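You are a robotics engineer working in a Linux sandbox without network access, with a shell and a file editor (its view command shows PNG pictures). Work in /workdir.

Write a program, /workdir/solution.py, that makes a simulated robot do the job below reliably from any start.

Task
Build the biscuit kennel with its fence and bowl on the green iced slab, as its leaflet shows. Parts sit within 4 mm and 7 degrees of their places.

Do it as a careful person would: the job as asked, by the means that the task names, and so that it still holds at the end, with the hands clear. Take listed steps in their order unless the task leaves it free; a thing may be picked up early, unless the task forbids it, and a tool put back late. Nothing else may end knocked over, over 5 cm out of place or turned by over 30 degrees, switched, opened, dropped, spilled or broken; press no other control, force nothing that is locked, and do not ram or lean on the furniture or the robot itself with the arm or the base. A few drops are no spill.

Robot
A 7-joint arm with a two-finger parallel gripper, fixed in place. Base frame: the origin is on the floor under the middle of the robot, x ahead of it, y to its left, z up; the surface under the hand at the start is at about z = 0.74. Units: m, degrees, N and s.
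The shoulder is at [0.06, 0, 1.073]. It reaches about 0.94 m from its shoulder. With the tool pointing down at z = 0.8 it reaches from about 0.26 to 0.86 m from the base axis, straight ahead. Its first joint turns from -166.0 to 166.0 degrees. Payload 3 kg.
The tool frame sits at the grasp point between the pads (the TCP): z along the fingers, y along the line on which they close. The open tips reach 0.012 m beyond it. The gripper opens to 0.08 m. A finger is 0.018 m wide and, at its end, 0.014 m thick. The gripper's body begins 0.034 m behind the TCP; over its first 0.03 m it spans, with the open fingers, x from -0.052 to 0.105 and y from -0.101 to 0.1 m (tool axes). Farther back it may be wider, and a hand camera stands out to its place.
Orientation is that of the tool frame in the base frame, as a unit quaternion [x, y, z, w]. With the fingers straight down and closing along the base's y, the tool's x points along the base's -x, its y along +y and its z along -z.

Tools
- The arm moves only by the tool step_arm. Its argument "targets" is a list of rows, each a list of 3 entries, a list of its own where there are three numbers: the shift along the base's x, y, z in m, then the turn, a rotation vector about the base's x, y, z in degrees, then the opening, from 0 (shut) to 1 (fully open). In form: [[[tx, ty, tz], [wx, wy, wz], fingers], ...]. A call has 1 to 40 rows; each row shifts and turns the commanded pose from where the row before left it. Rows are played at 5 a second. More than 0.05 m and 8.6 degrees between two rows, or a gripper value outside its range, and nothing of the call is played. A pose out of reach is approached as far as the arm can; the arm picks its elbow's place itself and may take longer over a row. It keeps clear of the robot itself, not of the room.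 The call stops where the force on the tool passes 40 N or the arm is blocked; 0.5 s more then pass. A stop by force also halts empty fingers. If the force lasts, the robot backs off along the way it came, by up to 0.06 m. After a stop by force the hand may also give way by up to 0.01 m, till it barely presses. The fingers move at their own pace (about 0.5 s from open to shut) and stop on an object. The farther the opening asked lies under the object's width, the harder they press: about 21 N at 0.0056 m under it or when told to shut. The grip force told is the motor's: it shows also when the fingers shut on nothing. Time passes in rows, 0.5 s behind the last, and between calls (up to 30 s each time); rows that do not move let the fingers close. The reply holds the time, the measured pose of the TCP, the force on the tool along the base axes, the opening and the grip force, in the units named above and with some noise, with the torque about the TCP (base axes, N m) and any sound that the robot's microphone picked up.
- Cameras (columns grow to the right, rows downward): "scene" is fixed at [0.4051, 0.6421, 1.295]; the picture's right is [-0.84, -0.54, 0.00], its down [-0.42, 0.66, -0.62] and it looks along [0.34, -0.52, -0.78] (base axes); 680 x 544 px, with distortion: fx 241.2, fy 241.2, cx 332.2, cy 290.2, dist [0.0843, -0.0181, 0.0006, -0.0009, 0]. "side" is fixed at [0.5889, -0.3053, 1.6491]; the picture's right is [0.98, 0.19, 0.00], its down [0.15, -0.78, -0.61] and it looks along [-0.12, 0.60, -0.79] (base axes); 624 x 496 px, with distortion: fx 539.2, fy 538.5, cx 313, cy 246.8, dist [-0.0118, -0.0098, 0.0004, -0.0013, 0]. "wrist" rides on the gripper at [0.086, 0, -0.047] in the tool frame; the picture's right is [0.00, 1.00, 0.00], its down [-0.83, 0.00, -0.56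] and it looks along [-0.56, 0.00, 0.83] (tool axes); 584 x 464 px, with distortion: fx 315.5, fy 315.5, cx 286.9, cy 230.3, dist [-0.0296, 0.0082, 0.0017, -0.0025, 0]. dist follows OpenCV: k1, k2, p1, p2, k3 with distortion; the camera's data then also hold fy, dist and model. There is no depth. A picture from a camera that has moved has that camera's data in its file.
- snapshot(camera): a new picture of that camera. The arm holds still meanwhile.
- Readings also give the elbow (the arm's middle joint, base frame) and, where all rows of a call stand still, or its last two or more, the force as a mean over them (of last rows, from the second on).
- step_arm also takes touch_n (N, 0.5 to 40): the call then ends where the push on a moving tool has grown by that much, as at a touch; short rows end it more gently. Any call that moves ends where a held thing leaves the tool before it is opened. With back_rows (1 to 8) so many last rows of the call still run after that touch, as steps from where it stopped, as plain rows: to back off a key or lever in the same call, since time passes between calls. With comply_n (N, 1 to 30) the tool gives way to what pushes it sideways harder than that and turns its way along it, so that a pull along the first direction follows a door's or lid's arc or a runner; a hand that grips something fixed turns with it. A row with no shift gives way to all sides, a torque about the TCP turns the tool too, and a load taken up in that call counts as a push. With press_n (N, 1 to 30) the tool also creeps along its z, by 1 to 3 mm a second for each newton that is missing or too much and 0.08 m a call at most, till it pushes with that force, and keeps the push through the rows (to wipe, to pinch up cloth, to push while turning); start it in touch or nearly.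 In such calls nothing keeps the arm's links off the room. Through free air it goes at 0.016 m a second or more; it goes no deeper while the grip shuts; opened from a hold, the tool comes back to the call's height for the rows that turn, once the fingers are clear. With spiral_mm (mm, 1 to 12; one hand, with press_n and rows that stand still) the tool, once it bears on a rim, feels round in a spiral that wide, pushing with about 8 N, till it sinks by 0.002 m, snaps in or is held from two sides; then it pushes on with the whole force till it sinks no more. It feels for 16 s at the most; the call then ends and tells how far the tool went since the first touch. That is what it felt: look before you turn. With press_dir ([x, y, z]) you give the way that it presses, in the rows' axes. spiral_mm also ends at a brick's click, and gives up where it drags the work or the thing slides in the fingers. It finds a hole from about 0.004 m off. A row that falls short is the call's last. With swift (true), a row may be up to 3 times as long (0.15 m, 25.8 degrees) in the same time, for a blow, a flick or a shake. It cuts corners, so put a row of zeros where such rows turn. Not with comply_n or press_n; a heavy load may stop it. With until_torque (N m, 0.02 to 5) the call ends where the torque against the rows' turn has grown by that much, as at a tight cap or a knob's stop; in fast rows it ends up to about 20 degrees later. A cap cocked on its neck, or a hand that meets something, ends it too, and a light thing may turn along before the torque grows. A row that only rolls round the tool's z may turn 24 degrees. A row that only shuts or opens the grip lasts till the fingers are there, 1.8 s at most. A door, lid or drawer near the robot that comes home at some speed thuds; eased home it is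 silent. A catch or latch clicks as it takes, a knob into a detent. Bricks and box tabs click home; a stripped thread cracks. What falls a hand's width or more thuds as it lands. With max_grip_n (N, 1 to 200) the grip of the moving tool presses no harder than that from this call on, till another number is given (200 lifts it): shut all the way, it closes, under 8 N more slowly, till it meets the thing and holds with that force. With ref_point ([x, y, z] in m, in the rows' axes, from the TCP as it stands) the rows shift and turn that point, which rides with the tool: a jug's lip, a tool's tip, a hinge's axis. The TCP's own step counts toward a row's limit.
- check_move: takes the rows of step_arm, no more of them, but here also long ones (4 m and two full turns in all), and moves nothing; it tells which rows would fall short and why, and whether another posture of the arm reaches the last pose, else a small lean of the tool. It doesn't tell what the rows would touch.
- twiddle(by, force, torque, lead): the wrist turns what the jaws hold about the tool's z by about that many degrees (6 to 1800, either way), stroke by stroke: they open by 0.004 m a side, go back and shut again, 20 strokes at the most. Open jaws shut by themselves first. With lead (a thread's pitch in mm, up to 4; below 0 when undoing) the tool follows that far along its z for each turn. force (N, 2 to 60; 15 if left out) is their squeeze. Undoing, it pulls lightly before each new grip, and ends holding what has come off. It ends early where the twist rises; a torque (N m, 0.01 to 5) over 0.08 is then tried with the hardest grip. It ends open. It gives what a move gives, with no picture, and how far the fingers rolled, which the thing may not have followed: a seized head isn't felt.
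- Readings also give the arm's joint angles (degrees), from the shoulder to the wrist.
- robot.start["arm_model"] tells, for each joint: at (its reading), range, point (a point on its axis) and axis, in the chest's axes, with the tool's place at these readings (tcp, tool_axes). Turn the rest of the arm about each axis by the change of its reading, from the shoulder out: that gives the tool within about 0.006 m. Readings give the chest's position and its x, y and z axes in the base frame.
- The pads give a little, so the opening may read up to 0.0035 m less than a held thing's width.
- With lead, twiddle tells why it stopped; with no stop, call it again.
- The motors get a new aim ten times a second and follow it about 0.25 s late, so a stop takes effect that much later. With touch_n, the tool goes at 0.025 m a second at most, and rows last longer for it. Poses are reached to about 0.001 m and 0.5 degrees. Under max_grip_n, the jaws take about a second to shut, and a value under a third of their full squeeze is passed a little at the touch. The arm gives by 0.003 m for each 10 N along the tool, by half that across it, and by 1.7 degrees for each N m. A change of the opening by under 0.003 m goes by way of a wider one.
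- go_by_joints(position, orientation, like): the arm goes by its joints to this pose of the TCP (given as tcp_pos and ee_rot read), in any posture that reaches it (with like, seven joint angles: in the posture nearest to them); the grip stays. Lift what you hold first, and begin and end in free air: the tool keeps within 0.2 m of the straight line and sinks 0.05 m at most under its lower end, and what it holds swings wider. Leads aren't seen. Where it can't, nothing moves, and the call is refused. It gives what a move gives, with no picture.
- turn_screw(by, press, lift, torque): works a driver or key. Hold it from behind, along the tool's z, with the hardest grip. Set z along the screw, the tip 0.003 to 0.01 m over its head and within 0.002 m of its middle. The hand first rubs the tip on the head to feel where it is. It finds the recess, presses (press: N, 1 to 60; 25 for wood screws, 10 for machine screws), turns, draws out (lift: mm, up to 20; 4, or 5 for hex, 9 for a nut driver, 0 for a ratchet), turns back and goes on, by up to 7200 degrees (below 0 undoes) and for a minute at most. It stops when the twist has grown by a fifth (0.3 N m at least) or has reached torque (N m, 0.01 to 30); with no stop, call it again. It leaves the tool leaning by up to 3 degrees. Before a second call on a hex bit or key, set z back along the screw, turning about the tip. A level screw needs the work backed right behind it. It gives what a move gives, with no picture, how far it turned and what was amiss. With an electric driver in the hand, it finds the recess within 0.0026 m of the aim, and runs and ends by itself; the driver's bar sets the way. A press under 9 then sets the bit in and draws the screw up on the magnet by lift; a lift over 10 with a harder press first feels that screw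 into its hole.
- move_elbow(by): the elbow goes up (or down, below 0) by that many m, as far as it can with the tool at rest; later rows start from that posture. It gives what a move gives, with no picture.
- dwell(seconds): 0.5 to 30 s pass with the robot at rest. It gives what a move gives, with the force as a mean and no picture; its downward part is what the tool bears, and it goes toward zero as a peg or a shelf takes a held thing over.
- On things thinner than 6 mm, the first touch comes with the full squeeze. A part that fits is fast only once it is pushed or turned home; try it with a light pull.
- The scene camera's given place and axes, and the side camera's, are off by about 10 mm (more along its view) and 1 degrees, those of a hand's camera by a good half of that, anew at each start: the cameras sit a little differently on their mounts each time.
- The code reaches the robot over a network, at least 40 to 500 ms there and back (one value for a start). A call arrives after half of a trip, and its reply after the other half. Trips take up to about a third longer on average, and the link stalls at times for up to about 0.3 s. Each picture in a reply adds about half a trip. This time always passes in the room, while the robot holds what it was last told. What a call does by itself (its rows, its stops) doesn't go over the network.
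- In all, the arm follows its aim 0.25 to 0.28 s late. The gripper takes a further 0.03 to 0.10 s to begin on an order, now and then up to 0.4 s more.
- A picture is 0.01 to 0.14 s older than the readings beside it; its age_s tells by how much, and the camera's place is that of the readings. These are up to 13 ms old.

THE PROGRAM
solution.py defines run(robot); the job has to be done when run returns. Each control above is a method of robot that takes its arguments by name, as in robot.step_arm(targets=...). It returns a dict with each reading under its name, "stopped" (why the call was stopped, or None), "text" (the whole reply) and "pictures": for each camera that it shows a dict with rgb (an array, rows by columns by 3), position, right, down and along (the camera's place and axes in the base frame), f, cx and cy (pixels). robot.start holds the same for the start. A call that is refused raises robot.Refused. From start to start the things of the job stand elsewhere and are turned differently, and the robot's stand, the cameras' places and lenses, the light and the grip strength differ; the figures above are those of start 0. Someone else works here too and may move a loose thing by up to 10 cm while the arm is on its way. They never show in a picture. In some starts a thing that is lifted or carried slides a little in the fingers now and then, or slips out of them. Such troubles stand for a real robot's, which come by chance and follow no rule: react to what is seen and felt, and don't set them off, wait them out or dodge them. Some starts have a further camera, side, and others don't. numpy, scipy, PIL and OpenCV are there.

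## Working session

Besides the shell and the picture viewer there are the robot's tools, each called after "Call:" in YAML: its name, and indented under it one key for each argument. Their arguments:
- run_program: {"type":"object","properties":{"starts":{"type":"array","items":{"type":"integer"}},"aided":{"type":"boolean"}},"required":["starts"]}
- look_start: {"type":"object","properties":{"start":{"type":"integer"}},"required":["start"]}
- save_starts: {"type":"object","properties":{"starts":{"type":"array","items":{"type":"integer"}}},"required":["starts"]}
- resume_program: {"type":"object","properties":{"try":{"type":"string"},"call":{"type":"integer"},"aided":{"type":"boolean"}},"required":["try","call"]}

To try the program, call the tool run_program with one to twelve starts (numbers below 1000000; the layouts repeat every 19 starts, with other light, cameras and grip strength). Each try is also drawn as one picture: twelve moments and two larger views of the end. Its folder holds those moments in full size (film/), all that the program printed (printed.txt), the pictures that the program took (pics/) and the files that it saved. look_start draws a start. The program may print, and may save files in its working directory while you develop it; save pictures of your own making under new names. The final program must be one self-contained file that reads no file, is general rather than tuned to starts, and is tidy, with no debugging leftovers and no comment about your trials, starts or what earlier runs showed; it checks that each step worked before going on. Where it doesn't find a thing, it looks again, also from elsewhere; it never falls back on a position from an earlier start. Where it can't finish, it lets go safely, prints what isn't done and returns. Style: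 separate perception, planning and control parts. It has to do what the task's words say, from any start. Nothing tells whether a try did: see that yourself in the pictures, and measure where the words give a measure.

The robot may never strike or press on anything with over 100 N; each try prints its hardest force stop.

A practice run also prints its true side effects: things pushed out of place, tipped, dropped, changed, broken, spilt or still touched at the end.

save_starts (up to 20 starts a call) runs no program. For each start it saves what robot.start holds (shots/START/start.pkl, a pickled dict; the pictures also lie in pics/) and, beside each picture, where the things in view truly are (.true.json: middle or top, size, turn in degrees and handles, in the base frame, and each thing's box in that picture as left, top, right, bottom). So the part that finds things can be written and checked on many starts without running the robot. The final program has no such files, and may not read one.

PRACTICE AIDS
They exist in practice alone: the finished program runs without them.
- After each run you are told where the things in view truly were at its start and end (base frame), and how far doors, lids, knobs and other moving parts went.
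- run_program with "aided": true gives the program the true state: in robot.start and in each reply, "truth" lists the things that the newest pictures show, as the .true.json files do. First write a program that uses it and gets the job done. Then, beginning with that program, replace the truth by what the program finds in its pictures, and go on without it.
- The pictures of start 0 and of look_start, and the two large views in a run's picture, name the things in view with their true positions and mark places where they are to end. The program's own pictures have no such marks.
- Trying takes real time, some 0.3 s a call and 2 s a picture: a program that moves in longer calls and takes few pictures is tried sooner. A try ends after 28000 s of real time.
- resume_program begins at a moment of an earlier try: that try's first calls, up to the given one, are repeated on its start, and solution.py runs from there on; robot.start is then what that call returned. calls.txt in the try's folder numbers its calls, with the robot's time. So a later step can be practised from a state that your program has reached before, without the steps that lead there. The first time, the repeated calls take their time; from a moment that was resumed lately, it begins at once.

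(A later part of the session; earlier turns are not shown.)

```bash
cd /workdir; cat dev/src/00_head.py dev/src/10_kit.py
```

```text
"""Builds the biscuit kennel, its bowl and its fence on the iced slab.

Lengths are in mm and angles in degrees, except in the calls to the robot.  Poses are 4 x 4 matrices.  Most work is
done in the board frame: the origin lies on the baking board under its middle, x runs along the board toward the
fence, y toward the leaflet and z up.  The file has five parts: geometry, the kit, perception, planning and control,
followed by the job itself.
"""
import itertools
from collections import Counter
from contextlib import suppress
from dataclasses import dataclass, field
from functools import cache, cached_property

import cv2
import numpy as np
from scipy.spatial import ConvexHull
from scipy.spatial.transform import Rotation


class Trouble(Exception):
    """A step has not gone as planned."""


# ======================================================================================================================
# Geometry
# ======================================================================================================================

def move(x=0.0, y=0.0, z=0.0):
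    pose = np.eye(4)
    pose[:3, 3] = x, y, z
    return pose


def turn(x=0.0, y=0.0, z=0.0):
    """The pose that turns by this rotation vector."""
    pose = np.eye(4)
    pose[:3, :3] = cv2.Rodrigues(np.radians([x, y, z]).astype(float))[0]
    return pose


def frame(axes, place):
    pose = move(*place)
    pose[:3, :3] = Rotation.from_matrix(axes).as_matrix()
    return pose


def inverse(pose):
    out = np.eye(4)
    out[:3, :3] = pose[:3, :3].T
    out[:3, 3] = -pose[:3, :3].T @ pose[:3, 3]
    return out


def apply(pose, points):
    return np.asarray(points, float) @ pose[:3, :3].T + pose[:3, 3]


def twist(six):
    return move(*six[:3]) @ turn(*six[3:])


def rotation_vector(axes):
    return Rotation.from_matrix(axes).as_rotvec(degrees=True)


def difference(start, end):
    """Shift and rotation vector from one pose to another, in the axes that both are given in."""
    return np.r_[end[:3, 3] - start[:3, 3], rotation_vector(end[:3, :3] @ start[:3, :3].T)]


def far_apart(one, other, distance, angle):
    change = difference(one, other)
    return length(change[:3]) > distance or length(change[3:]) > angle


def length(vector):
    return float(np.linalg.norm(vector))


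def unit(vector):
    return np.asarray(vector, float) / max(length(vector), 1e-12)


def bearing(vector):
    return float(np.degrees(np.arctan2(vector[1], vector[0])))


def angle_between(a, b):
    return float(np.degrees(np.arccos(np.clip(unit(a) @ unit(b), -1, 1))))


def swing(start, end):
    """The smallest turn that takes one direction into another."""
    return turn(*unit(np.cross(start, end)) * angle_between(start, end))


def about(point, motion):
    """The motion, made about a point instead of the origin."""
    return move(*point) @ motion @ move(*-np.asarray(point))


def wrap(angle):
    return (angle + 180) % 360 - 180


def box(x0, x1, y0, y1, z0, z1):
    return np.array(list(itertools.product((x0, x1), (y0, y1), (z0, z1))), float)


def prism(outline, half):
    """A convex outline in the xz plane, drawn out along y."""
    return np.array([(x, y, z) for x, z in outline for y in (-half, half)], float)


def lathe(profile, sides=32):
    """A convex (radius, height) profile, turned about z."""
    around = np.arange(sides) * 2 * np.pi / sides
    return np.array([(r * np.cos(a), r * np.sin(a), z) for r, z in profile for a in around])


def mirrored(outline):
    return [(-x, z) for x, z in outline]


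def lattice(low, high, spacing):
    """Evenly spread points in a box, its faces included."""
    axes = [np.linspace(a, b, int(np.ceil((b - a) / spacing)) + 1) for a, b in zip(low, high)]
    return np.stack(np.meshgrid(*axes, indexing='ij'), axis=-1).reshape(-1, len(axes))


def some(points, count):
    return points[np.random.default_rng(0).permutation(len(points))[:count]]


def without(things, thing):
    return [other for other in things if other is not thing]


def ramp(value, zero, one):
    return np.clip((value - zero) / (one - zero), 0, 1)


# ======================================================================================================================
# The kit: shapes of the parts, of the slab and of the hand, and where the leaflet puts each part
# ======================================================================================================================

TABLE = -9.0                        # height of the table top
LAWN = 18.0                         # height of the slab's green icing
LAWN_MIDDLE, LAWN_SIZE = (0, 55), (260, 175)
KENNEL = move(-50, 60, LAWN)
SLOPE = 35.0                        # of the roof
SOCKETS = (32, -13), (112, -13), (112, 35), (112, 115)
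BOWL_RING = 64, 73
DOWN = np.diag([-1.0, 1.0, -1.0, 1.0])      # the tool pointing down, its camera looking along x


class Solid:
    """A convex piece of one colour.  Pieces of one group merge into a single outline."""

    def __init__(self, corners, colour='white', group=0):
        self.corners, self.colour, self.group = corners, colour, group
        self.planes = np.unique(ConvexHull(corners).equations.round(4), axis=0)
        self.middle = corners.mean(axis=0)
        self.radius = np.linalg.norm(corners - self.middle, axis=1).max()

    def distance(self, points):
        """How far outside the points are, at least; below zero inside."""
        return (points @ self.planes[:, :3].T + self.planes[:, 3]).max(axis=1)

    def surface(self, spacing):
        points = lattice(self.corners.min(axis=0), self.corners.max(axis=0), spacing)
        heights = points @ self.planes[:, :3].T + self.planes[:, 3]
        points = points - heights.max(axis=1, keepdims=True) * self.planes[heights.argmax(axis=1), :3]
        return points[(abs(heights.max(axis=1)) < spacing / 2) & (self.distance(points) < 0.3)]


@dataclass(eq=False)
class Kind:
    """A kind of thing.  The colour of its first solid is the one that it is known by."""
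    name: str
    solids: list
    round: bool = False                                 # about its z axis
    flips: list = field(default_factory=list)           # other poses in which it looks and fits the same
    rests: list = field(default_factory=list)           # turns in which it comes to rest, the usual one first
    stands: list = field(default_factory=list)          # turns to set it down in, the handiest first
    entry: float = 0.0                                  # height over its seat at which it is clear of its neighbours

    def __post_init__(self):
        self.colour = self.solids[0].colour
        self.corners = np.vstack([solid.corners for solid in self.solids])
        self.low, self.high = self.corners.min(axis=0), self.corners.max(axis=0)
        self.middle, self.radius = (self.low + self.high) / 2, length(self.high - self.low) / 2

    def distance(self, points, colour=None):
        return np.min([s.distance(points) for s in self.solids if colour in (None, s.colour)], axis=0)

    @cached_property
    def trim(self):
        """Its pieces of other colours, or else a speck."""
        return Kind(self.name, [s for s in self.solids if s.colour != self.colour] or [Solid(box(*(0, 0.01) * 3))])

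    @cached_property
    def cloud(self):
        """Points that cover its surface."""
        return np.vstack([self.corners] + [solid.surface(4) for solid in self.solids])

    @cached_property
    def core(self):
        """Points inside its coloured body."""
        points = lattice(self.low + 1.5, self.high - 1.5, 2.5)
        return some(points[self.distance(points, self.colour) < -1], 120)

    @cached_property
    def halo(self):
        """Points a little way outside it."""
        points = lattice(self.low - 9, self.high + 9, 3)
        return some(points[abs(self.distance(points) - 7) < 2], 160)


@dataclass(eq=False)
class Thing:
    kind: Kind
    pose: np.ndarray
    quality: float = 1.0            # how well the pictures bear the pose out, from 0 to 1

    @property
    def middle(self):
        return apply(self.pose, self.kind.middle)

    def distance(self, points):
        return self.kind.distance(apply(inverse(self.pose), points))

    def off(self, place):
        """How far it is from a place, and by what angle."""
        turns = [(inverse(place @ flip) @ self.pose)[:3, :3] for flip in [UPRIGHT] + self.kind.flips]
        angles = [angle_between(axes[:, 2], (0, 0, 1)) if self.kind.round else length(rotation_vector(axes))
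                  for axes in turns]
        return length(self.middle - apply(place, self.kind.middle)), min(angles)


def biscuit(outlines):
    """An upright biscuit from the convex pieces of its outline, each given for one side of its middle."""
    return [Solid(prism(side, 3.8), 'biscuit') for piece in outlines for side in (piece, mirrored(piece))]


def gable(arch):
    """A gable whose lower edge follows the arch from its middle to the slot for the side wall."""
    def top(x):
        return x, 99.8 - x * np.tan(np.radians(SLOPE))
    middle = [[a, b, top(b[0]), top(a[0])] for a, b in zip(arch, arch[1:]) if a[0] < b[0]]
    foot = [(35.2, 0.2), (44.8, 0.2), (44.8, 27.8), (35.2, 27.8)]
    leg = [(44.8, 0.2), (57.7, 0.2), top(57.7), top(44.8)]
    lip = [(51.8, 53.8), (57.2, 50.0), (66.4, 63.1), (61.0, 66.9)]
    return biscuit(middle + [foot, leg, lip])


def side_wall():
    return biscuit([[(0, 0.2), (33.2, 0.2), (35.2, 2.2), (35.2, 61.8), (0, 61.8)],
                    [(35.2, 29), (44.8, 29), (44.8, 61.8), (35.2, 61.8)],
                    [(44.8, 2.2), (46.8, 0.2), (57.7, 0.2), (57.7, 61.8), (44.8, 61.8)]])


def slab():
    (x, y), (long, wide) = LAWN_MIDDLE, LAWN_SIZE
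    layers = [box(-long / 2 + inset, long / 2 - inset, -wide / 2 + inset, wide / 2 - inset, -depth, -depth)
              for inset, depth in ((2, 0.2), (0.3, 2), (0.3, 5.5))]
    solids = [Solid(np.vstack(layers) + (x, y, LAWN), 'lawn')]
    icing = [lathe([(12, 0), (12, 11)]) + (*place, LAWN) for place in SOCKETS]
    icing.append(lathe([(21, 0), (21, 6)]) + (*BOWL_RING, LAWN))
    jaw = [(0, 0), (6, 0), (6, 9), (1.6, 9), (0, 6.8)]
    for row, side in itertools.product((-40, 40), (0, 180)):
        place = KENNEL @ move(y=row) @ turn(z=side)
        icing.append(apply(place @ move(x=58.8), prism(jaw, 4.9)))
        icing += [apply(place @ move(x=26.5) @ turn(z=way) @ move(x=4.8), prism(jaw, 6.3)) for way in (-90, 90)]
    return solids + [Solid(corners, group=1) for corners in icing]


def board():
    """The baking board with the low holders that the parts come in."""
    holders = [lathe([(12, 0), (12, 7)], 12) + (x, -111, 0) for x in (-100, -55, -10, 35)]
    holders += [box(-7, 7, 4.6, 11, 0, 10) * (1, side, 1) + (x, y, 0)
                for x in (-297, -243) for y in (-110, -35, 40, 115) for side in (-1, 1)]
    holders += [box(-4, 4, -16, 16, 0, 7) + (x, y, 0) for x in (230, 310) for y in (-135, -80, -25)]
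    return [Solid(corners) for corners in [box(-400, 400, -165, 165, TABLE, 0)] + holders]


ABOUT = turn(z=180)
UPRIGHT, ON_SIDE, ON_FACE, OVERTURNED = np.eye(4), turn(y=90), turn(x=90), turn(x=180)
PLATE = dict(flips=[ABOUT], rests=[UPRIGHT, ON_FACE])
GABLE = dict(stands=[UPRIGHT, turn(y=-82.1), ON_FACE], entry=14, **PLATE)
ARCH = [(0, 51), (8.5, 48.7), (14.7, 42.5), (17, 34), (17, 0.2), (35.2, 0.2)]

CLOSED_GABLE = Kind('closed gable', gable([(0, 0.2), (35.2, 0.2)]), **GABLE)
DOORWAY_GABLE = Kind('doorway gable', gable(ARCH), **GABLE)
GABLES = CLOSED_GABLE, DOORWAY_GABLE
WALL = Kind('side wall', side_wall(), stands=[UPRIGHT, ON_SIDE, ON_FACE], entry=82, **PLATE)
ROOF = Kind('roof', [Solid(box(-32.8, 32.8, -61.8, 61.8, 0.2, 6), 'cocoa'),
                     Solid(lathe([(8.9, 6), (8.9, 19), (4.3, 23.8)]), 'red', group=1)],
            flips=[ABOUT], rests=[UPRIGHT, turn(y=152.5)], stands=[UPRIGHT, turn(x=75), turn(y=152.5)], entry=18)
STICK = Kind('ridge stick', [Solid(lathe([(5.9, -58), (5.9, 58)]), 'red'),
                             Solid(lathe([(5.9, 58), (5.9, 61.8)])), Solid(lathe([(5.9, -58), (5.9, -61.8)]))],
             round=True, flips=[OVERTURNED], rests=[ON_SIDE], stands=[ON_SIDE], entry=14)
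BOWL = Kind('bowl', [Solid(lathe([(14.8, 0.2), (15.8, 1.2), (15.8, 17), (14.8, 18)]), 'carob')],
            round=True, rests=[UPRIGHT, ON_SIDE], stands=[UPRIGHT, turn(y=35), ON_SIDE], entry=14)
POST = Kind('post', [Solid(lathe([(6.9, 4), (6.9, 29)]), 'mint'),
                     Solid(lathe([(5.3, 0.1), (6.9, 2), (6.9, 4)])), Solid(lathe([(6.9, 29), (6.9, 33.6)])),
                     Solid(lathe([(3.9, 33.6), (3.9, 47.8), (2.2, 50)]))],
            round=True, rests=[UPRIGHT, ON_SIDE], stands=[UPRIGHT, ON_SIDE], entry=22)
RAIL = Kind('rail', [Solid(box(-53.8, 53.8, -10.8, 10.8, -3.8, 3.8), 'pink')],
            flips=[ABOUT, OVERTURNED, ABOUT @ OVERTURNED], rests=[UPRIGHT, ON_FACE], stands=[UPRIGHT, turn(x=64)],
            entry=22)

SLAB = Thing(Kind('slab', slab()), np.eye(4))
BOARD = Thing(Kind('board', board()), np.eye(4))
FINGER = Kind('finger', [Solid(box(-10, 10, 0, 14.5, -8, 12.5)),
                         Solid(np.vstack([box(-10, 10, 3, 15, -1, 0), box(-12, 12, 8, 29, -60, -22)]))])


def fingers(tool, opening):
    return [Thing(FINGER, tool @ side @ move(y=opening / 2)) for side in (UPRIGHT, ABOUT)]


def off_slab(x, y):
    """How far these places are from the slab, seen from above; below zero on it."""
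    return np.maximum(abs(x - LAWN_MIDDLE[0]) - LAWN_SIZE[0] / 2, abs(y - LAWN_MIDDLE[1]) - LAWN_SIZE[1] / 2)


def ground(x, y, margin=5):
    """The height of what lies under these places: table, board or slab, the slab with a margin around it."""
    return np.where(off_slab(x, y) <= margin, LAWN, np.where((abs(x) <= 400) & (abs(y) <= 165), 0.0, TABLE))


@dataclass(eq=False)
class Seat:
    name: str
    kind: Kind
    pose: np.ndarray
    drop: float = 0.0               # the part is let go this much higher, where the fingers have no room

    def takes(self, thing):
        """Whether the thing sits here, with a margin for the error of measuring it."""
        distance, angle = thing.off(self.pose)
        return thing.kind is self.kind and distance < 3 and angle < 5


def leaflet():
    """The places of all parts, in the leaflet's order."""
    ridge = KENNEL @ move(z=100)
    return [Seat('back gable', CLOSED_GABLE, KENNEL @ move(y=40)),
            Seat('front gable', DOORWAY_GABLE, KENNEL @ move(y=-40)),
            Seat('right wall', WALL, KENNEL @ move(x=40) @ turn(z=90)),
            Seat('left wall', WALL, KENNEL @ move(x=-40) @ turn(z=90)),
            Seat('left roof', ROOF, ridge @ turn(y=-SLOPE) @ move(x=-34.6)),
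            Seat('right roof', ROOF, ridge @ turn(y=SLOPE) @ move(x=34.6)),
            Seat('ridge stick', STICK, ridge @ move(z=6.3) @ turn(z=90) @ ON_SIDE, drop=4),
            Seat('bowl', BOWL, move(*BOWL_RING, LAWN)),
            *(Seat(f'post {n + 1}', POST, move(*place, LAWN)) for n, place in enumerate(SOCKETS)),
            Seat('side rail', RAIL, move(112, 75, LAWN + 38) @ turn(z=90)),
            Seat('front rail', RAIL, move(72, -13, LAWN + 38))]
```

```bash
cd /workdir; cat dev/src/40_control.py dev/src/50_job.py
```

```text
# ======================================================================================================================
# Control
# ======================================================================================================================

GIVE = 0.5                          # by how many mm the arm yields to each newton from below


class Arm:
    """Moves the tool through poses in the board frame, and keeps track of the pose that the robot was last told."""

    def __init__(self, robot, reach):
        self.robot, self.reach = robot, reach
        self.read(robot.start)
        self.told, self.grip = self.reading, self.opening

    def read(self, reply):
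        self.reading = frame(Rotation.from_quat(reply['ee_rot']).as_matrix(), np.array(reply['tcp_pos']) * 1000)
        self.opening = reply['opening'] * 1000
        self.swivel = reply['joint angles'][2]
        self.force = np.array(reply['wrist_force']) @ self.reach.board[:3, :3]

    @property
    def pose(self):
        return inverse(self.reach.board) @ self.reading

    @property
    def aim(self):
        return inverse(self.reach.board) @ self.told

    def send(self, rows, **options):
        """Plays rows of a shift and a turn each, in the base frame.  Returns why the robot stopped early, if it did."""
        share = float(np.clip(self.grip / 80, 0, 1))
        targets = [[(row[:3] / 1000).round(4).tolist(), row[3:].tolist(), share] for row in rows]
        try:
            reply = self.robot.step_arm(targets=targets, **options)
        except self.robot.Refused as refusal:
            raise Trouble(f'a move was refused ({refusal})') from None
        self.read(reply)
        return reply['stopped'] or ''

    def play(self, poses, touch=None):
        """Goes through the poses, one to a row.  With a touch force it stops at a touch, and tells if it did."""
        for first in range(0, len(poses), 40):
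            told, rows = self.told, []
            for pose in poses[first:first + 40]:
                rows.append(difference(told, self.reach.board @ pose).round(1))
                told = frame(turn(*rows[-1][3:])[:3, :3] @ told[:3, :3], told[:3, 3] + rows[-1][:3])
            stop, self.told = self.send(rows, **({'touch_n': touch} if touch else {})), told
            if touch and 'as was asked' in stop:
                self.told = self.reading
                return True
            error = difference(self.told, self.reading)
            if stop or length(error[:3]) > 12 or length(error[3:]) > 6:
                self.told = self.reading
                raise Trouble(stop or 'the arm fell short')
        return False

    def creep(self, end, step, touch=None):
        """Goes straight to a pose at an even pace."""
        start, change = self.aim, difference(self.aim, end)
        count = int(np.ceil(max(length(change[:3]) / step, length(change[3:]) / 4, 1)))
        return self.play([frame(turn(*change[3:] * n / count)[:3, :3] @ start[:3, :3],
                                start[:3, 3] + change[:3] * n / count) for n in range(1, count + 1)], touch)

    def settle(self, pose):
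        """Goes to a pose nearby, in free air, and takes out the error that the readings show there."""
        for _ in range(4):
            self.creep(pose, 3)
            error = difference(self.told, self.reading)
            self.told = frame(turn(*error[3:] / 2)[:3, :3] @ self.told[:3, :3], self.told[:3, 3] + error[:3] / 2)
            if length(error[:3]) < 0.7 and length(error[3:]) < 0.5:
                break

    def press(self, force):
        """Presses down while giving way to the sides, so that a chamfer can lead a part in, and then eases off."""
        stop = self.send(np.zeros((18, 6)), press_n=force, press_dir=[0, 0, -1], comply_n=1)
        self.told = self.reading if stop else move(z=-GIVE * self.force[2]) @ self.reading
        if stop:
            raise Trouble(stop)
        self.play([self.pose])

    def raise_elbow(self):
        """Brings the elbow back to the top, where the planner takes it to be, once it has swung aside."""
        if abs(self.swivel) > 25:
            with suppress(self.robot.Refused):
                self.read(self.robot.move_elbow(by=0.2))

    def rise(self, height, step=5.0, touch=None):
        """Goes straight up or down to a height of the tool."""
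        return self.creep(self.reach.drawn_in(move(z=height - self.aim[2, 3]) @ self.aim, 2), step, touch)

    def back_off(self):
        self.creep(self.reach.drawn_in(self.aim @ move(z=-30), 3), 5)

    def set_fingers(self, opening):
        self.grip = opening
        self.play([self.aim] * 2)


# ======================================================================================================================
# The job
# ======================================================================================================================

SURFACE = 740.0                     # rough height of the table in the base frame
# Looks, each as the point looked at, the heading and the lean of the tool, and its height.
SLAB_LOOKS = [((-40, 50), 135, 20, 150), ((-30, 55), 180, -12, 165), ((40, 55), 180, 18, 150),
              ((60, 45), 90, -18, 170), ((-20, 45), 45, 0, 150), ((30, 55), 0, 18, 150)]
TABLE_LOOKS = [((330, 80), 10, 0, 165), ((320, 40), 75, -5, 165), ((300, -100), 50, -5, 160), ((190, -120), 0, -10, 150),
               ((50, -120), 0, -12, 150), ((-90, -120), 10, -12, 150), ((-230, -135), 15, -8, 160),
               ((-240, -10), 0, 0, 180), ((-230, 75), 20, 0, 190), ((-310, -120), 90, -5, 150),
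               ((-280, 115), 180, 0, 185), ((-290, 20), 180, 0, 180), ((-300, -65), 180, -5, 170),
               ((-320, -150), 170, -8, 165), ((-150, -120), 170, -12, 150), ((0, -120), 170, -12, 150),
               ((150, -110), 150, -10, 150)]
# Shifts to try where a part does not go in: along the camera's line of sight, where it is least sure, and across it.
NUDGES = [(0, 0), (0, 0), (-2.5, 0), (2.5, 0), (0, 2.5), (0, -2.5), (0, 0), (-3, 2.5), (3, -2.5), (-3, -2.5), (3, 2.5),
          (-5, 0), (5, 0)]
LOOKING_HEIGHT = 170
TRIES = 12                          # moves to spend on one seat


class Scout:
    """Takes the hand about to look, and keeps track of where the parts are."""

    def __init__(self, robot, arm, planner, seats):
        self.robot, self.arm, self.planner, self.seats = robot, arm, planner, seats
        self.reach, self.eye = arm.reach, Eye(robot, arm)
        self.things = []
        self.held = None            # the thing in the fingers, with its pose in the tool frame
        self.unseen = 0             # how many parts the last search over the whole table did not find
        self.misses = 0             # how many close looks in a row have not found their part
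        self.sweeps = itertools.cycle(((30, -15), (-25, 0), (12, 15), (-10, -10)))

    @property
    def missing(self):
        return len(self.seats) - len(self.things) - bool(self.held)

    def travel(self, tool):
        opening = max(self.arm.opening, self.arm.grip)
        self.arm.play(self.planner.route(self.arm.aim, tool, Obstacles(self.things), opening, self.held,
                                         22 if self.held else 36))

    def look_at(self, spot, heading, lean, height):
        target = np.r_[spot, ground(*spot)]
        self.travel(self.planner.viewpoint(target, heading, lean, height, Obstacles(self.things)))
        self.arm.raise_elbow()
        return self.eye.look()

    def find_slab(self):
        """Sets the board frame roughly, from the first pictures or else from a sweep over the table."""
        lawn = SURFACE - TABLE + LAWN
        for picture in self.robot.start['pictures'].values():
            if (board := spot_slab(View(picture), lawn)) is not None:
                self.reach.board = board
                return
        for sweep in (0, 35, 70, -35, -70):
            place = apply(turn(z=sweep + bearing(self.robot.start['tcp_pos'])), (520, 0, SURFACE + 330))
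            self.arm.play(self.planner.line(self.arm.aim, pointing(place, bearing(place))))
            for view in (self.eye.look(), View(self.robot.snapshot(camera='scene')['pictures']['scene'])):
                if (board := spot_slab(view, lawn)) is not None:
                    self.reach.board = board
                    return
        raise Trouble('the green slab is nowhere to be seen')

    def look_over_slab(self):
        """Measures the slab's place and the camera's mount, and returns the views that it took for that."""
        self.find_slab()
        for extra in (0, 30, 60):
            view = self.look_at(LAWN_MIDDLE, 90, 0, 260 + extra)
            if (board := spot_slab(view, self.reach.board[2, 3] + LAWN)) is not None:
                self.reach.board = board
            views = [self.look_at(spot, heading, lean, height + extra) for spot, heading, lean, height in SLAB_LOOKS]
            self.eye.balance(views)
            if self.eye.calibrate(views) > 0.6:
                return views
        raise Trouble('the slab could not be measured')

    def look_over_table(self, sweep=0, extra=0):
        return [self.look_at(spot, np.clip(heading + sweep, -15, 195), lean, height + extra)
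                for spot, heading, lean, height in TABLE_LOOKS]

    def look_around(self, spot):
        if self.arm.aim[2, 3] < LOOKING_HEIGHT:
            self.arm.rise(LOOKING_HEIGHT, 15)
        headings = sorted((0, 60, 120, 180), reverse=abs(wrap(split_turn(self.arm.aim)[0] - 180)) < 90)
        return [self.look_at(spot, heading, -10, LOOKING_HEIGHT) for heading in headings]

    def follow_slab(self, views):
        """The slab slides easily.  What is on it goes with it, and the other things stay behind."""
        if any(off_slab(*view.tool[:2, 3]) < 60 for view in views):
            held = [Thing(self.held.kind, views[-1].tool @ self.held.pose)] if self.held else []
            shift = self.eye.follow_slab(views, self.things + held)
            for thing in self.things:
                if off_slab(*thing.middle[:2]) > 0:
                    thing.pose = inverse(shift) @ thing.pose

    def review(self, views):
        """Brings what is known about the parts into line with the views."""
        self.follow_slab(views)
        self.things = Stocktaking(views, self.seats).take(self.things)
        self.unseen = min(self.unseen, self.missing)
        if DEBUG: print('   review', self.missing, [show(t) for t in self.things if t.quality < SURE])

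    def take_stock(self):
        """Measures the slab, and finds the parts."""
        views = self.look_over_slab() + self.look_over_table()
        self.eye.calibrate(views)
        self.review(views)
        if self.missing:
            self.review(views + self.look_over_table(*next(self.sweeps)))
        self.unseen = self.missing

    def search(self, *spots, everywhere=False):
        """Looks around the spots, and then all over the table if a part has gone missing."""
        views = [view for spot in spots for view in self.look_around(spot)]
        self.review(views)
        if self.missing > (0 if everywhere else self.unseen):
            self.review(views + self.look_over_table(*next(self.sweeps)) + self.look_around(KENNEL[:2, 3])
                        + self.look_around(BOWL_RING))
            self.unseen = self.missing

    def examine(self, thing, lookouts, spread):
        """Measures a thing from two poses.  The less a part has shown itself before, the less is asked of the views."""
        views, others, least = [], [BOARD, SLAB] + without(self.things, thing), FOUND / (1 + self.misses)
        self.misses += 1
        for tool, share in zip(lookouts, (0.5, 1)):
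            self.arm.play(self.planner.line(self.arm.aim, tool))
            views.append(self.eye.look())
            self.follow_slab(views)
            seen = settled(refine(thing, views, others, spread))
            if DEBUG: print('     examine', show(seen), np.round(thing.off(seen.pose), 1))
            if min(seen.quality, judge(seen, views[-1:], others, slack=1.2)) < share * least:
                raise Trouble(f'the {thing.kind.name} is not where it was')
        thing.pose, thing.quality, self.misses = seen.pose, seen.quality, 0

    def regard_held(self):
        """Measures how the part lies in the fingers."""
        view = self.eye.look()
        self.follow_slab([view])
        seen = refine_held(self.held, view, [BOARD, SLAB] + self.things)
        if DEBUG: print('     held', difference(self.held.pose, seen.pose), round(seen.quality, 2))
        if seen.quality > FOUND:
            self.held = seen


class Builder:
    """Moves the parts to their seats one by one, and puts right what goes wrong on the way."""

    def __init__(self, robot):
        self.reach, self.seats = Reach(robot.start), leaflet()
        self.arm, self.planner = Arm(robot, self.reach), Planner(self.reach)
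        self.scout = Scout(robot, self.arm, self.planner, self.seats)
        self.hold = None            # the last one that the fingers took

    def empty_seats(self):
        return [seat for seat in self.seats if not any(map(seat.takes, self.scout.things))]

    def carried(self):
        """The held part as it is in the room."""
        return Thing(self.scout.held.kind, self.arm.pose @ self.scout.held.pose)

    def gripping(self):
        return abs(self.arm.opening - (self.hold.width - 1)) < 2.5 + self.hold.width / 25

    def check_grip(self):
        if not self.gripping():
            raise Trouble(f'the {self.scout.held.kind.name} does not sit in the fingers')

    # ---- Handling one part

    def approach(self, plan):
        """Looks closely at the part, and tells whether the plan still holds."""
        arm, thing = self.arm, plan.thing
        tool = thing.pose @ plan.pick
        lookouts = self.planner.lookouts(tool, plan.opening, Obstacles(self.scout.things))
        arm.grip = plan.opening
        self.scout.travel(lookouts[0])
        arm.raise_elbow()
        self.scout.examine(thing, lookouts, (4, 4, 2, 3, 3, 4))
        return not far_apart(tool, thing.pose @ plan.pick, 5, 8) and not (plan.seat and plan.seat.takes(thing))

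    def grasp(self, plan):
        arm, thing = self.arm, plan.thing
        tool, self.hold = thing.pose @ plan.pick, plan.hold
        arm.settle(self.reach.drawn_in(tool @ move(z=-30), 3))
        if arm.creep(tool, 3, touch=4):
            if DEBUG: print('     touched', difference(tool, arm.pose))
            if far_apart(tool, arm.pose, 2.5, 3):
                raise Trouble(f'the fingers touched something on their way to the {thing.kind.name}')
            arm.creep(arm.aim @ move(z=-0.5), 1)
        arm.set_fingers(0)
        if DEBUG: print('     gripped', arm.opening, arm.force, difference(tool, arm.pose))
        if not self.gripping():
            raise Trouble(f'the fingers have not closed on the {thing.kind.name}')
        self.scout.things.remove(thing)
        self.scout.held = Thing(thing.kind, inverse(arm.pose) @ tool @ inverse(plan.hold.pose))

    def lift(self):
        """Lifts the held part a little.  One that sticks is worked loose by twisting it, or else left where it is."""
        arm, start = self.arm, self.arm.aim
        for _ in range(3):
            if not arm.rise(start[2, 3] + 20, 3, touch=5):
                return
            angle = self.planner.wiggle(self.carried(), arm.aim, arm.opening, self.scout.things)
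            if DEBUG: print('     stuck', angle, arm.force, difference(start, arm.pose))
            for way in (1, -1, -1, 1) * 2:
                stroke = move(z=float(arm.force[2] > -5)) @ turn(z=way * angle)
                arm.creep(about(self.carried().middle, stroke) @ arm.aim, 1)
        arm.rise(start[2, 3], 1.5, touch=3)
        raise Trouble(f'the {self.let_go().kind.name} is stuck')

    def carry(self, place, places):
        """Brings the held part over a place, or over a better one if it has slid in the fingers.  Returns that."""
        scout = self.scout
        for _ in range(3):
            before = scout.held.pose
            scout.travel(self.reach.drawn_in(move(z=scout.held.kind.entry + 12) @ place @ inverse(before), 3))
            self.check_grip()
            scout.regard_held()
            if not far_apart(before, scout.held.pose, 4, 5):
                return place
            if (place := self.planner.place_for(scout.held, self.hold.width, places, scout.things)) is None:
                break
        raise Trouble(f'the {scout.held.kind.name} has slid too far in the fingers')

    def insert(self, place, drop):
        """Lowers the held part into its seat.  Where it stays on a rim, it is tried a little to the side."""
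        arm, kind = self.arm, self.scout.held.kind
        height = kind.entry
        for number, nudge in enumerate(NUDGES):
            tool = place @ inverse(self.scout.held.pose)
            tool = move(*apply(turn(z=split_turn(tool)[0]), (*nudge, 0))) @ tool
            arm.settle(move(z=height) @ tool)
            arm.rise(tool[2, 3] - (0 if drop else 4), 1.5, touch=3.5)
            for _ in range(4):
                self.check_grip()
                before, height = height, arm.pose[2, 3] - tool[2, 3]
                if DEBUG: print('     touch', nudge, round(height, 1), difference(tool, arm.pose), arm.force)
                if height < 1.8:
                    return
                if height > before - 1.2:
                    break
                arm.press(6)
            height = max(height + 3, kind.entry * (number % 3 == 0))
            arm.rise(tool[2, 3] + height, 3)
            if number % 3 == 0:
                self.scout.regard_held()
        raise Trouble(f'the {kind.name} does not go in')

    def set_down(self, place):
        """Lowers the held part onto a free place until it touches."""
        tool = place @ inverse(self.scout.held.pose)
        self.arm.settle(move(z=14) @ tool)
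        self.arm.rise(tool[2, 3] - 6, 1.5, touch=3)

    def let_go(self):
        """Opens the fingers and draws them back.  Returns the part, which is then among the things in the room."""
        thing, self.scout.held = self.carried(), None
        self.scout.things.append(thing)
        self.arm.set_fingers(self.hold.opening(LEAVING_PLAY))
        self.arm.back_off()
        return thing

    def move_part(self, plan):
        """Carries out a transfer, and measures where the part has ended."""
        self.grasp(plan)
        self.lift()
        place, drop = self.carry(plan.place, plan.places), plan.seat.drop if plan.seat else 0
        if plan.seat:
            self.insert(place, drop)
        else:
            self.set_down(place)
        tool = self.arm.aim
        thing = self.let_go()
        thing.pose = move(z=-drop) @ place
        lookouts = self.planner.lookouts(tool, self.arm.grip, Obstacles(self.scout.things))
        self.scout.examine(thing, lookouts[::-1], (2, 2, 1, 2, 2, 2))
        if DEBUG and plan.seat: print('   seated', np.round(thing.off(plan.seat.pose), 1))
        if plan.seat and not plan.seat.takes(thing):
            raise Trouble(f'the {thing.kind.name} does not sit as it should')

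    def free_hand(self):
        """Sets down what the fingers hold, at a free place if there is one, and draws them back."""
        arm, scout = self.arm, self.scout
        if scout.held and arm.opening > 2:
            with suppress(Trouble):
                self.lift()
                for stand in scout.held.kind.stands:
                    places = self.planner.parking(self.carried(), stand, scout.things)
                    if (place := self.planner.place_for(scout.held, self.hold.width, places, scout.things)) is not None:
                        self.set_down(self.carry(place, places))
                        break
        if scout.held and arm.opening > 2:
            with suppress(Trouble):
                arm.rise(TABLE, 2, touch=2)
            self.let_go()
        else:
            scout.held = None
            if arm.grip == 0:
                arm.set_fingers(min(arm.opening + LEAVING_PLAY, 80))
            arm.back_off()

    # ---- The whole job

    def work_on(self, seat):
        """Makes one move toward filling the seat."""
        scout = self.scout
        if not spare_parts(seat, self.seats, scout.things):
            scout.search(seat.pose[:2, 3], everywhere=True)
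            return
        plan = self.planner.next_transfer(seat, self.seats, scout.things)
        if plan is None:
            scout.search(*(part.middle[:2] for part in spare_parts(seat, self.seats, scout.things)))
            return
        if DEBUG: print(f'{seat.name}: {plan.thing.kind.name} {"to seat" if plan.seat else "PARK " + show(Thing(seat.kind, plan.place))} cost {plan.cost:.1f} from {plan.thing.middle} w {plan.hold.width}', *(f'h {split_turn(T)[0]:.0f} lean {length(split_turn(T)[1]):.0f} post {np.round(self.reach.posture(T))}' for T in (plan.thing.pose @ plan.pick, plan.place @ plan.hold.pose)))
        if self.approach(plan):
            self.move_part(plan)

    def recover(self):
        """Frees the hand after a step has gone wrong, and looks at what has happened."""
        spots = [self.arm.pose[:2, 3]]
        self.free_hand()
        if length(self.arm.pose[:2, 3] - spots[0]) > 80:
            spots.insert(0, self.arm.pose[:2, 3])
        self.scout.search(*spots)

    def build(self):
        """Fills the seats in the leaflet's order, until a last look finds them all filled or one of them won't be."""
        self.scout.take_stock()
        tries, upset, inspected = Counter(), False, False
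        while max(tries.values(), default=0) < TRIES:
            seat = next(iter(self.empty_seats()), None)
            tries[seat] += 1
            try:
                if upset:
                    self.recover()
                elif seat:
                    self.work_on(seat)
                elif inspected:
                    return
                else:
                    self.scout.search(BOWL_RING, KENNEL[:2, 3])
                upset, inspected = False, not seat and not upset
            except Trouble as trouble:
                print(f'Setback: {trouble}.')
                upset = True

    def withdraw(self):
        """Leaves the hand empty and well over the work."""
        with suppress(Trouble):
            if self.scout.held or self.arm.grip == 0:
                self.free_hand()
        with suppress(Trouble):
            if self.scout.things:
                self.arm.rise(max(self.arm.aim[2, 3], 260), 15)


def run(robot):
    builder = Builder(robot)
    try:
        builder.build()
    except Trouble as trouble:
        print(f'Giving up: {trouble}.')
    finally:
        builder.withdraw()
    empty = [seat.name for seat in builder.empty_seats()]
    print(f'Not done: {", ".join(empty)}.' if empty else 'The kennel, its bowl and its fence are built.')
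```

```bash
cd /workdir; cat dev/src/30_planning.py
```

```text
# ======================================================================================================================
# Planning
# ======================================================================================================================

CAMERA = np.array([86.0, 0.0, -47.0])       # in the tool frame
# The hand as boxes in the tool frame that reach back to the arm: x from, x to, half width, front end.
HAND = np.array([(-23, 23, 101, -34), (-33, 33, 102, -60), (-53, 0, 18, -44), (70, 109, 17, -45), (0, 80, 20, -56),
                 (-55, 55, 55, -95), (-80, 80, 80, -150)], float)
# A finger in the same way: half width along x, thickness, front end.
FINGERS = np.array([(9, 14, 12), (10, 21, -7), (11, 28, -15)], float)
# The room: the leaflet leans back behind the board, and a tall cupboard stands past the end with the racks.
ROOM = np.vstack([apply(move(y=186) @ turn(x=-30), lattice((-215, 0, 0), (220, 0, 310), 8)),
                  lattice((-437, -260, 0), (-437, 330, 450), 10)])
LEANS = 0, 8, -8, 16, -16, 24, -24, 32, -32, 39, -39, 45
PICKING_PLAY, LEAVING_PLAY = 14, 9          # how much wider than a part the fingers open
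CARRY_HEIGHT = 62.0                         # things are carried no lower, so that they clear a post wherever it stands


def pointing(place, heading, lean=0.0):
    """A tool pose.  The camera looks toward the heading, and a lean above zero raises it."""
    return move(*place) @ turn(z=heading) @ turn(y=lean) @ DOWN


def split_turn(tool):
    """The heading of a tool pose, and the rotation vector that leans it from there."""
    axis = np.cross((0, 0, -1), tool[:3, 2])
    lean = unit(axis) * angle_between((0, 0, -1), tool[:3, 2])
    return bearing(-(turn(*-lean) @ tool)[:3, 0]), lean


class Reach:
    """What the arm can reach with its elbow up.  `board` is the board's pose in the base frame."""

    def __init__(self, start):
        model = start['arm_model']
        points, axes = np.array(model['point']) * 1000, np.array(model['axis'])
        self.base_shoulder = np.array(start['chest position']) * 1000 + points[1] @ np.array(start['chest axes'])
        self.upper, self.fore = length(points[3] - points[1]), length(points[5] - points[3])
        self.crank = angle_between(points[5] - points[3], axes[4])
        hand = np.array(model['tcp']) * 1000 - points[5]
        self.ahead, self.aside = hand @ axes[6], length(np.cross(hand, axes[6]))
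        self.roll_range = model['range'][6]
        self.board = np.eye(4)

    @property
    def shoulder(self):
        return apply(inverse(self.board), self.base_shoulder)

    def posture(self, tool):
        """The stretch that is left in mm, and the bend and the roll of the wrist."""
        along = tool[:3, 2]
        hub = tool[:3, 3] - self.ahead * along - self.shoulder
        outward = unit(hub - (hub @ along) * along)
        wrist = hub - self.aside * outward
        span = length(wrist)
        cosine = (self.fore ** 2 + span ** 2 - self.upper ** 2) / (2 * self.fore * span)
        dip = np.arccos(min(cosine, 1)) + np.radians(self.crank) - np.arcsin(wrist[2] / span)
        forearm = np.r_[unit(wrist[:2]) * np.cos(dip), -np.sin(dip)]
        bend = bearing((forearm @ along, forearm @ outward))
        middle = np.mean(self.roll_range)
        roll = middle + wrap(bearing((-outward @ tool[:3, 0], outward @ tool[:3, 1])) - middle)
        return self.upper + self.fore - span, bend, roll

    def strain(self, tool):
        """A cost that grows toward the limits of the arm, and is infinite past them."""
        spare, bend, roll = self.posture(tool)
        margins = np.array([(spare - 5) / 5, (bend - 7) / 3, (160 - bend) / 6,
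                            (roll - self.roll_range[0] - 8) / 8, (self.roll_range[1] - 8 - roll) / 8])
        return np.inf if margins.min() < 0 else 1.5 * float(np.exp(-margins).sum())

    def drawn_in(self, tool, spare=8):
        """The pose, moved toward the robot as far as it takes to reach it."""
        inward = unit((self.shoulder - tool[:3, 3]) * (1, 1, 0))
        while self.posture(tool)[0] < spare:
            tool = move(*inward) @ tool
        return tool


@cache
def fixtures():
    """Points on what stays where it is: the room, the table, the board and the slab."""
    flat = lattice((-430, -205), (480, 190), 5)
    raised = np.vstack([BOARD.kind.cloud, SLAB.kind.cloud])
    return np.vstack([ROOM, np.c_[flat, ground(*flat.T)], raised[raised[:, 2] > ground(*raised[:, :2].T, 2) + 1]])


def within(points, low, high):
    return points[((points > low) & (points < high)).all(axis=1)]


def hand_gaps(points, opening, stroke=0.0):
    """The room that points in the tool frame leave around the fingers, which close by the stroke, and the hand."""
    x, y, z = within(points, (-110, -130, -260), (140, 130, 40)).T[:, :, None]
    half, thick, tip = FINGERS.T
    around_fingers = abs(x) - half, np.maximum((opening - stroke) / 2 - abs(y), abs(y) - opening / 2 - thick), z - tip
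    back, front, wide, end = HAND.T
    around_hand = np.maximum(back - x, x - front), abs(y) - wide, z - end
    return [float(np.sqrt(sum(np.maximum(d, 0) ** 2 for d in outside).min(initial=900)))
            for outside in (around_fingers, around_hand)]


def crowding(at_fingers, at_hand):
    """A cost that grows as the hand comes close to something, and is infinite where it is too close."""
    if at_fingers < 1.2 or at_hand < 4:
        return np.inf
    return float(2 * np.exp(-(at_fingers - 1.2) / 2) + 3 * np.exp(-(at_hand - 4) / 4))


class Obstacles:
    """The fixtures and the given things, as points."""

    def __init__(self, things):
        self.things = [BOARD, SLAB] + things
        self.points = np.vstack([fixtures()] + [apply(thing.pose, thing.kind.cloud) for thing in things])

    def gaps(self, tool, opening, stroke=0.0):
        """The room left around the fingers and around the rest of the hand."""
        at_fingers, at_hand = hand_gaps(apply(inverse(tool), self.points), opening, stroke)
        tips = apply(tool, box(-9, 9, -opening / 2 - 14, opening / 2 + 14, 12, 12))
        return min(at_fingers, (tips[:, 2] - ground(*tips[:, :2].T)).min()), at_hand

    def gap(self, thing):
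        """The room left around a thing."""
        points = within(apply(inverse(thing.pose), self.points), thing.kind.low - 30, thing.kind.high + 30)
        return float(thing.kind.distance(points).min(initial=30))


@dataclass
class Hold:
    """A way to hold a part."""
    cost: float
    pose: np.ndarray                # the tool in the part's frame
    width: float                    # of the part between the pads

    def opening(self, play):
        return min(self.width + play, 80)


def usual_holds(kind):
    """Holds for a part that stands as it came, each as its cost and its pose, and the part's width there."""
    if kind in GABLES:
        return [(abs(a) / 20 + abs(x) / 20 + (z > 81), pointing((x, 0, z), 0, a)) for a in LEANS[:11]
                for x, z in ((0, 81), (0, 88), (12, 81), (-12, 81), (24, 73), (-24, 73))], 8
    if kind is WALL:
        return [(abs(a) / 20 + abs(x) / 12, pointing((x, 0, 52), 0, a))
                for a in LEANS + (-45,) for x in (0, -18, 18, -36, 36)], 8
    if kind is ROOF:
        return [(abs(a) / 20 + back / 2, turn(z=heading) @ pointing((back, 0, knob_height(a)), 0, a) @ move(z=-2.5))
                for a in LEANS for heading in range(0, 180, 15) for back in ((0, 4) if a > 30 else (0,))], 18
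    if kind is STICK:
        return [(abs(a) / 20 + up / 10 + (up > 9) + abs(x) / 12, ON_SIDE.T @ pointing((x, 0, up), 0, a))
                for a in LEANS[:9] for up in (6, 8.5, 10) for x in (0, 20, -20, 40, -40)], 12
    if kind is BOWL:
        return [(abs(a) / 20 + z / 6, pointing((0, 0, z), 0, a) @ move(z=-2.5))
                for a in LEANS + (55, 65) for z in (17.5, 20, 22)], 32
    if kind is POST:
        return [(abs(a) / 25 + z / 20, pointing((0, 0, z), 0, a) @ move(z=-2.5 - back))
                for a in LEANS + (52, 60, 68, 76) for z, back in ((27, 0), (33, 0), (28, 5))], 14
    return [(abs(a) / 20 + up / 6 + abs(x) / 14, pointing((x, 0, up), 0, a))
            for a in LEANS[:9] for up in (3, 6.5, 9.5) for x in (0, 14, -14, 28, -28, 42, -42)], 22


def knob_height(lean):
    return 8 + 9.5 * np.cos(np.radians(lean)) + 9 * abs(np.sin(np.radians(lean)))


def tip_holds(lying, sites, width, depths, leans):
    """Holds for a part that lies low in a certain turn.  The pads reach a depth under a site with their lowest end."""
    found = []
    for site, depth, lean, heading in itertools.product(sites, depths, leans, (0, 180)):
        tool = pointing((0, 0, 0), heading, lean)
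        lowest = apply(tool, (-9 * np.sign(lean), 0, 12))
        place = apply(lying, site) - lowest - (0, 0, depth)
        cost = 3 + (max(depths) - depth) / 2 + abs(apply(lying, np.subtract(site, sites[0]))[0]) / 30
        found.append(Hold(cost, lying.T @ move(*place) @ tool, width))
    return found


def fallen_holds(kind):
    """Holds for a part that has fallen over."""
    steep = 0, -22, 30, 38, 45, 52, 60
    if kind in GABLES:
        return tip_holds(ON_FACE, [(46.5, 3.8, 34.3), (-46.5, 3.8, 34.3)], 68.2, (5, 2.5), steep)
    if kind is WALL:
        return tip_holds(ON_FACE, [(x, 3.8, 31) for x in (0, 22, -22, 50, -50)], 61.6, (5, 2.5), steep)
    if kind is ROOF:
        return [hold for lying, z in ((turn(z=90), 6), (turn(z=90) @ OVERTURNED, 0))
                for hold in tip_holds(lying, [(0, y, z) for y in (0, 45, -45)], 65.6, (4.2, 2.5), steep)]
    if kind is POST:
        return (tip_holds(ON_SIDE, [(0, 0, 28)], 14, (5.4, 3.5), steep)
                + tip_holds(turn(z=90) @ ON_SIDE, [(0, y, 25) for y in (0, 5, -5)], 50, (5.4,), (0, 15, -15)))
    if kind is BOWL:
        return tip_holds(ON_SIDE, [(0, 0, 9)], 32, (9, 5), steep) + tip_holds(OVERTURNED, [(0, 0, 0)], 32, (12,), steep)
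    if kind is RAIL:
        return tip_holds(ON_FACE, [(x, 10.8, 0) for x in (0, 20, -20, 40, -40)], 8, (10,), (0, 20, -20))
    return []


@cache
def holds(kind):
    """All ways to hold a kind of part that keep the hand clear of it, the cheapest first."""
    ways, width = usual_holds(kind)
    found = [Hold(cost, pose, width) for cost, pose in ways] + fallen_holds(kind)
    for hold in found:
        hold.cost += 2 * crowding(*hand_gaps(apply(inverse(hold.pose), kind.cloud), hold.opening(PICKING_PLAY)))
    return sorted((hold for hold in found if hold.cost < np.inf), key=lambda hold: hold.cost)


def equals(kind, pose, cost=0.0, leaning=False):
    """The poses that are as good as this one, with their costs.  A gable may lean a little in its rack or clips."""
    poses = [pose @ flip for flip in [UPRIGHT] + kind.flips]
    if kind.round:
        poses = [one @ turn(z=spin) for one in poses for spin in range(0, 360, 15)]
    leaning = leaning and kind in GABLES and pose[2, 2] > 0.98
    tilts = (0, 1.5, -1.5, 3, -3, 4.5, -4.5, 6, -6, 7, -7, 8, -8) if leaning else (0,)
    return [(cost + 0.5 * abs(tilt), one @ turn(x=tilt)) for tilt in tilts for one in poses]


def spare_parts(seat, seats, things):
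    """The things of the seat's kind that have no seat yet."""
    return [thing for thing in things if thing.kind is seat.kind and not any(other.takes(thing) for other in seats)]


@dataclass
class Transfer:
    """How to take a thing and where to put it."""
    cost: float
    thing: Thing
    hold: Hold
    pick: np.ndarray                # the tool in the frame of the thing as it stands
    opening: float
    place: np.ndarray               # the part in the board frame
    places: list                    # all that it could go to, with their costs
    seat: Seat                      # None if the part is only set down


class Planner:
    def __init__(self, reach):
        self.reach = reach

    # ---- What to move next

    def next_transfer(self, seat, seats, things):
        """The transfer that fills the seat or, failing that, helps toward it.  The seats before it stay filled."""
        movable = [thing for thing in things if not any(other.takes(thing) for other in seats[:seats.index(seat)])]
        return next(filter(None, self.proposals(seat, spare_parts(seat, seats, things), movable, things)), None)

    def proposals(self, seat, parts, movable, things):
        def to_seat(part, others):
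            places = equals(seat.kind, move(z=seat.drop) @ seat.pose, leaning=True)
            return self.transfer(part, places, others, seat)

        def aside(thing):
            return self.set_aside(thing, without(things, thing))

        def blockers(part):
            rest = without(movable, part)
            return in_the_way(part, rest) + in_the_way(Thing(seat.kind, seat.pose), rest)

        def making_room_for(way):
            for part in parts:
                for neighbour in sorted(without(movable, part), key=lambda t: length(t.middle - part.middle))[:4]:
                    if way(part, without(without(things, part), neighbour)):
                        yield aside(neighbour)

        parts = sorted(parts, key=lambda part: (len(blockers(part)), part.off(seat.pose)[0]))
        for candidate in parts:
            for blocker in blockers(candidate):
                yield from map(aside, in_the_way(blocker, without(movable, blocker)) + [blocker])
            yield to_seat(candidate, without(things, candidate))
        yield from making_room_for(to_seat)
        yield from map(aside, parts)
        yield from making_room_for(self.set_aside)

    def set_aside(self, thing, others):
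        """The best way to set a thing down at a free place, in the handiest turn that it can be brought into."""
        plans = (self.transfer(thing, self.parking(thing, stand, others), others) for stand in thing.kind.stands)
        return next(filter(None, plans), None)

    def place_for(self, held, width, places, others):
        """The best of the places for the thing in the fingers, as it is held now, or None."""
        return self.putting(held.kind, places, Hold(0, inverse(held.pose), width), Obstacles(others))[1]

    def wiggle(self, thing, tool, opening, others):
        """By what angle a held thing that sticks may be twisted to and fro about the vertical."""
        obstacles = Obstacles(others)
        for angle in (20, 10, 5) * (thing.kind in (BOWL, POST)):
            ends = [about(thing.middle, turn(z=way * angle)) @ tool for way in (-1, 1)]
            if all(self.reach.strain(end) + crowding(*obstacles.gaps(end, opening)) < np.inf for end in ends):
                return angle
        return 1.5

    def parking(self, thing, stand, others):
        """Free places on the board for a thing in a certain turn, with their costs.

        A turn that is only a step toward a handier one is best faced so that the next hold comes from the robot's side.
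        """
        kind, obstacles = thing.kind, Obstacles(others)
        obstacles.points = obstacles.points[obstacles.points[:, 2] > 1]
        corners = apply(stand, kind.corners - kind.middle)
        stand_at = move(z=-corners[:, 2].min()) @ stand @ move(*-kind.middle)
        handier = [other for other, this in zip(kind.stands, kind.stands[1:]) if this is stand]
        found = []
        for spot in lattice((-340, -140, 0), (340, 140, 0), 20):
            away = length((spot - thing.middle)[:2])
            if away < 40 or off_slab(*spot[:2]) < 45 or self.reach.posture(pointing(spot + (0, 0, 20), 90))[0] < 40:
                continue
            inward = unit((self.reach.shoulder - spot) * (1, 1, 0))
            for heading in range(0, 1 if kind.round and stand is UPRIGHT else 360 if handier else 180, 30):
                pose = move(*spot) @ turn(z=heading) @ stand_at
                if (ground(*apply(pose, kind.corners)[:, :2].T) == 0).all():
                    gap = obstacles.gap(Thing(kind, pose))
                    facing = sum(1 - inward @ pose[:3, :3] @ other[2, :3] for other in handier)
                    found += [(away / 300 + (30 - gap) / 8 + facing, pose)] * (gap > 10)
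        chosen = []
        for cost, pose in sorted(found, key=lambda entry: entry[0]):
            if len(chosen) < 10 and all(np.any(np.array(Thing(kind, pose).off(other)) > (70, 40)) for _, other in chosen):
                chosen.append((cost, pose))
        return [equal for cost, pose in chosen for equal in equals(kind, pose, cost)]

    # ---- How to hold it

    def cheapest(self, kind, poses, hold, obstacles, opening, heights):
        """Of these poses of a part, the one at which the hand holds it with the least trouble, and its cost."""
        ranked = []
        for cost, pose in poses:
            tool = pose @ hold.pose
            if tool[2, 2] < -0.17 and abs(tool[2, 1]) < 0.75:
                cost += (angle_between(tool[:3, 2], (0, 0, -1)) / 40) ** 2 + abs(self.reach.posture(tool)[2] + 20) / 400
                ranked.append((cost + max(self.reach.strain(move(z=z) @ tool) for z in heights), pose))
        best = np.inf, None
        for cost, pose in sorted(ranked, key=lambda entry: entry[0]):
            if cost >= best[0]:
                break
            tool = pose @ hold.pose
            cost += crowding(*obstacles.gaps(tool, opening(tool), opening(tool) - hold.width - 4))
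            if cost < best[0]:
                eye = apply(tool, CAMERA + (0, 0, -40))
                cost += 3 * hidden(eye, apply(pose, kind.core[:12]), obstacles.things).mean()
                best = min(best, (cost, pose), key=lambda entry: entry[0])
        return best

    def putting(self, kind, places, hold, obstacles):
        return self.cheapest(kind, places, hold, obstacles, lambda _: hold.opening(LEAVING_PLAY), (0, kind.entry))

    def transfer(self, thing, places, others, seat=None):
        """The best way to bring a thing to one of the places, or None."""
        kind, obstacles, best = thing.kind, Obstacles(others), None
        stands = equals(kind, thing.pose, leaning=True)
        for hold in holds(kind):
            limit = best.cost if best else np.inf
            if hold.cost >= limit:
                break

            def opening(tool):
                off_centre = (inverse(tool) @ thing.pose @ np.r_[0, 0, hold.pose[2, 3], 1])[1]
                return hold.opening(PICKING_PLAY + (2 * abs(off_centre) if kind in GABLES else 0))

            taking, stand = self.cheapest(kind, stands, hold, obstacles, opening, (0, 20))
            if hold.cost + taking < limit:
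                putting, place = self.putting(kind, places, hold, obstacles)
                if hold.cost + taking + putting < limit:
                    tool = stand @ hold.pose
                    best = Transfer(hold.cost + taking + putting, thing, hold, inverse(thing.pose) @ tool,
                                    opening(tool), place, places, seat)
        return best

    # ---- Where to look from, and how to get there

    def viewpoint(self, target, heading, lean, height, obstacles):
        """A safe tool pose near that height whose camera sees the target clear of the fingers."""
        tool = pointing((0, 0, height), heading, lean)
        camera, sight = apply(tool, CAMERA), tool[:3, :3] @ (-0.45, 0, 1)
        tool = move(*(target - camera - sight * (target[2] - camera[2]) / sight[2])) @ tool
        for _ in range(60):
            tool = self.reach.drawn_in(tool, 15)
            if min(obstacles.gaps(tool, 80)) > 18:
                break
            tool = move(*unit((-tool[0, 3], -100 - tool[1, 3], 300)) * 5) @ tool
        return tool

    def lookouts(self, tool, opening, obstacles):
        """Two poses behind a grasp from which to see the part: a far one to the side and a near one in line."""
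        near = self.reach.drawn_in(tool @ move(z=-45), 4)
        for aside, back in ((50, 100), (-50, 100), (25, 100), (-25, 100), (0, 100)):
            far = self.reach.drawn_in(tool @ move(y=aside, z=-back), 4)
            if all(min(obstacles.gaps(pose, opening)) > 8 for pose in self.line(far, near)[:-1]):
                return far, near
        return self.reach.drawn_in(move(z=60) @ near, 4), near

    def line(self, start, end, step=30.0):
        """Poses from one to another, one to a row, that set off and arrive gently.  The wrist rolls the way it can."""
        (heading, lean), (end_heading, end_lean) = split_turn(start), split_turn(end)
        sweep = wrap(bearing(end[:3, 3] - self.reach.shoulder) - bearing(start[:3, 3] - self.reach.shoulder))
        roll = self.reach.posture(end)[2] - self.reach.posture(start)[2]
        spin = sweep - roll + wrap(end_heading - heading - sweep + roll)
        shift, tilt = end[:3, 3] - start[:3, 3], end_lean - lean
        rows = max(length(shift) / step, (abs(spin) + length(tilt)) / 8)
        count = int(np.ceil(max(1.5 * rows, np.sqrt(length(shift) * 15 / step), 1)))
        shares = np.arange(1, count + 1) / count
        return [move(*start[:3, 3] + s * shift) @ turn(*lean + s * tilt) @ turn(z=heading + s * spin) @ DOWN
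                for s in 3 * shares ** 2 - 2 * shares ** 3]

    def route(self, start, end, obstacles, opening, held=None, step=30.0):
        """Up, across and down, no higher than it has to be.  The pose of a held thing is given in the tool frame."""
        def clear(tool):
            if held:
                thing = Thing(held.kind, tool @ held.pose)
                if apply(thing.pose, held.kind.corners)[:, 2].min() < CARRY_HEIGHT or obstacles.gap(thing) < 12:
                    return False
            return tool[2, 3] > CARRY_HEIGHT + 15 and min(obstacles.gaps(tool, opening)) > 12

        for height in np.arange(min(start[2, 3], end[2, 3]), 480, 12):
            top = [self.reach.drawn_in(move(z=max(height - tool[2, 3], 0)) @ tool, 4) for tool in (start, end)]
            across = [self.reach.drawn_in(tool, 3) for tool in self.line(*top, step)]
            if all(clear(tool) for tool in [top[0]] + across):
                return self.line(start, top[0], step) + across + self.line(top[1], end, step)
        raise Trouble('there is no clear way for the hand')
```

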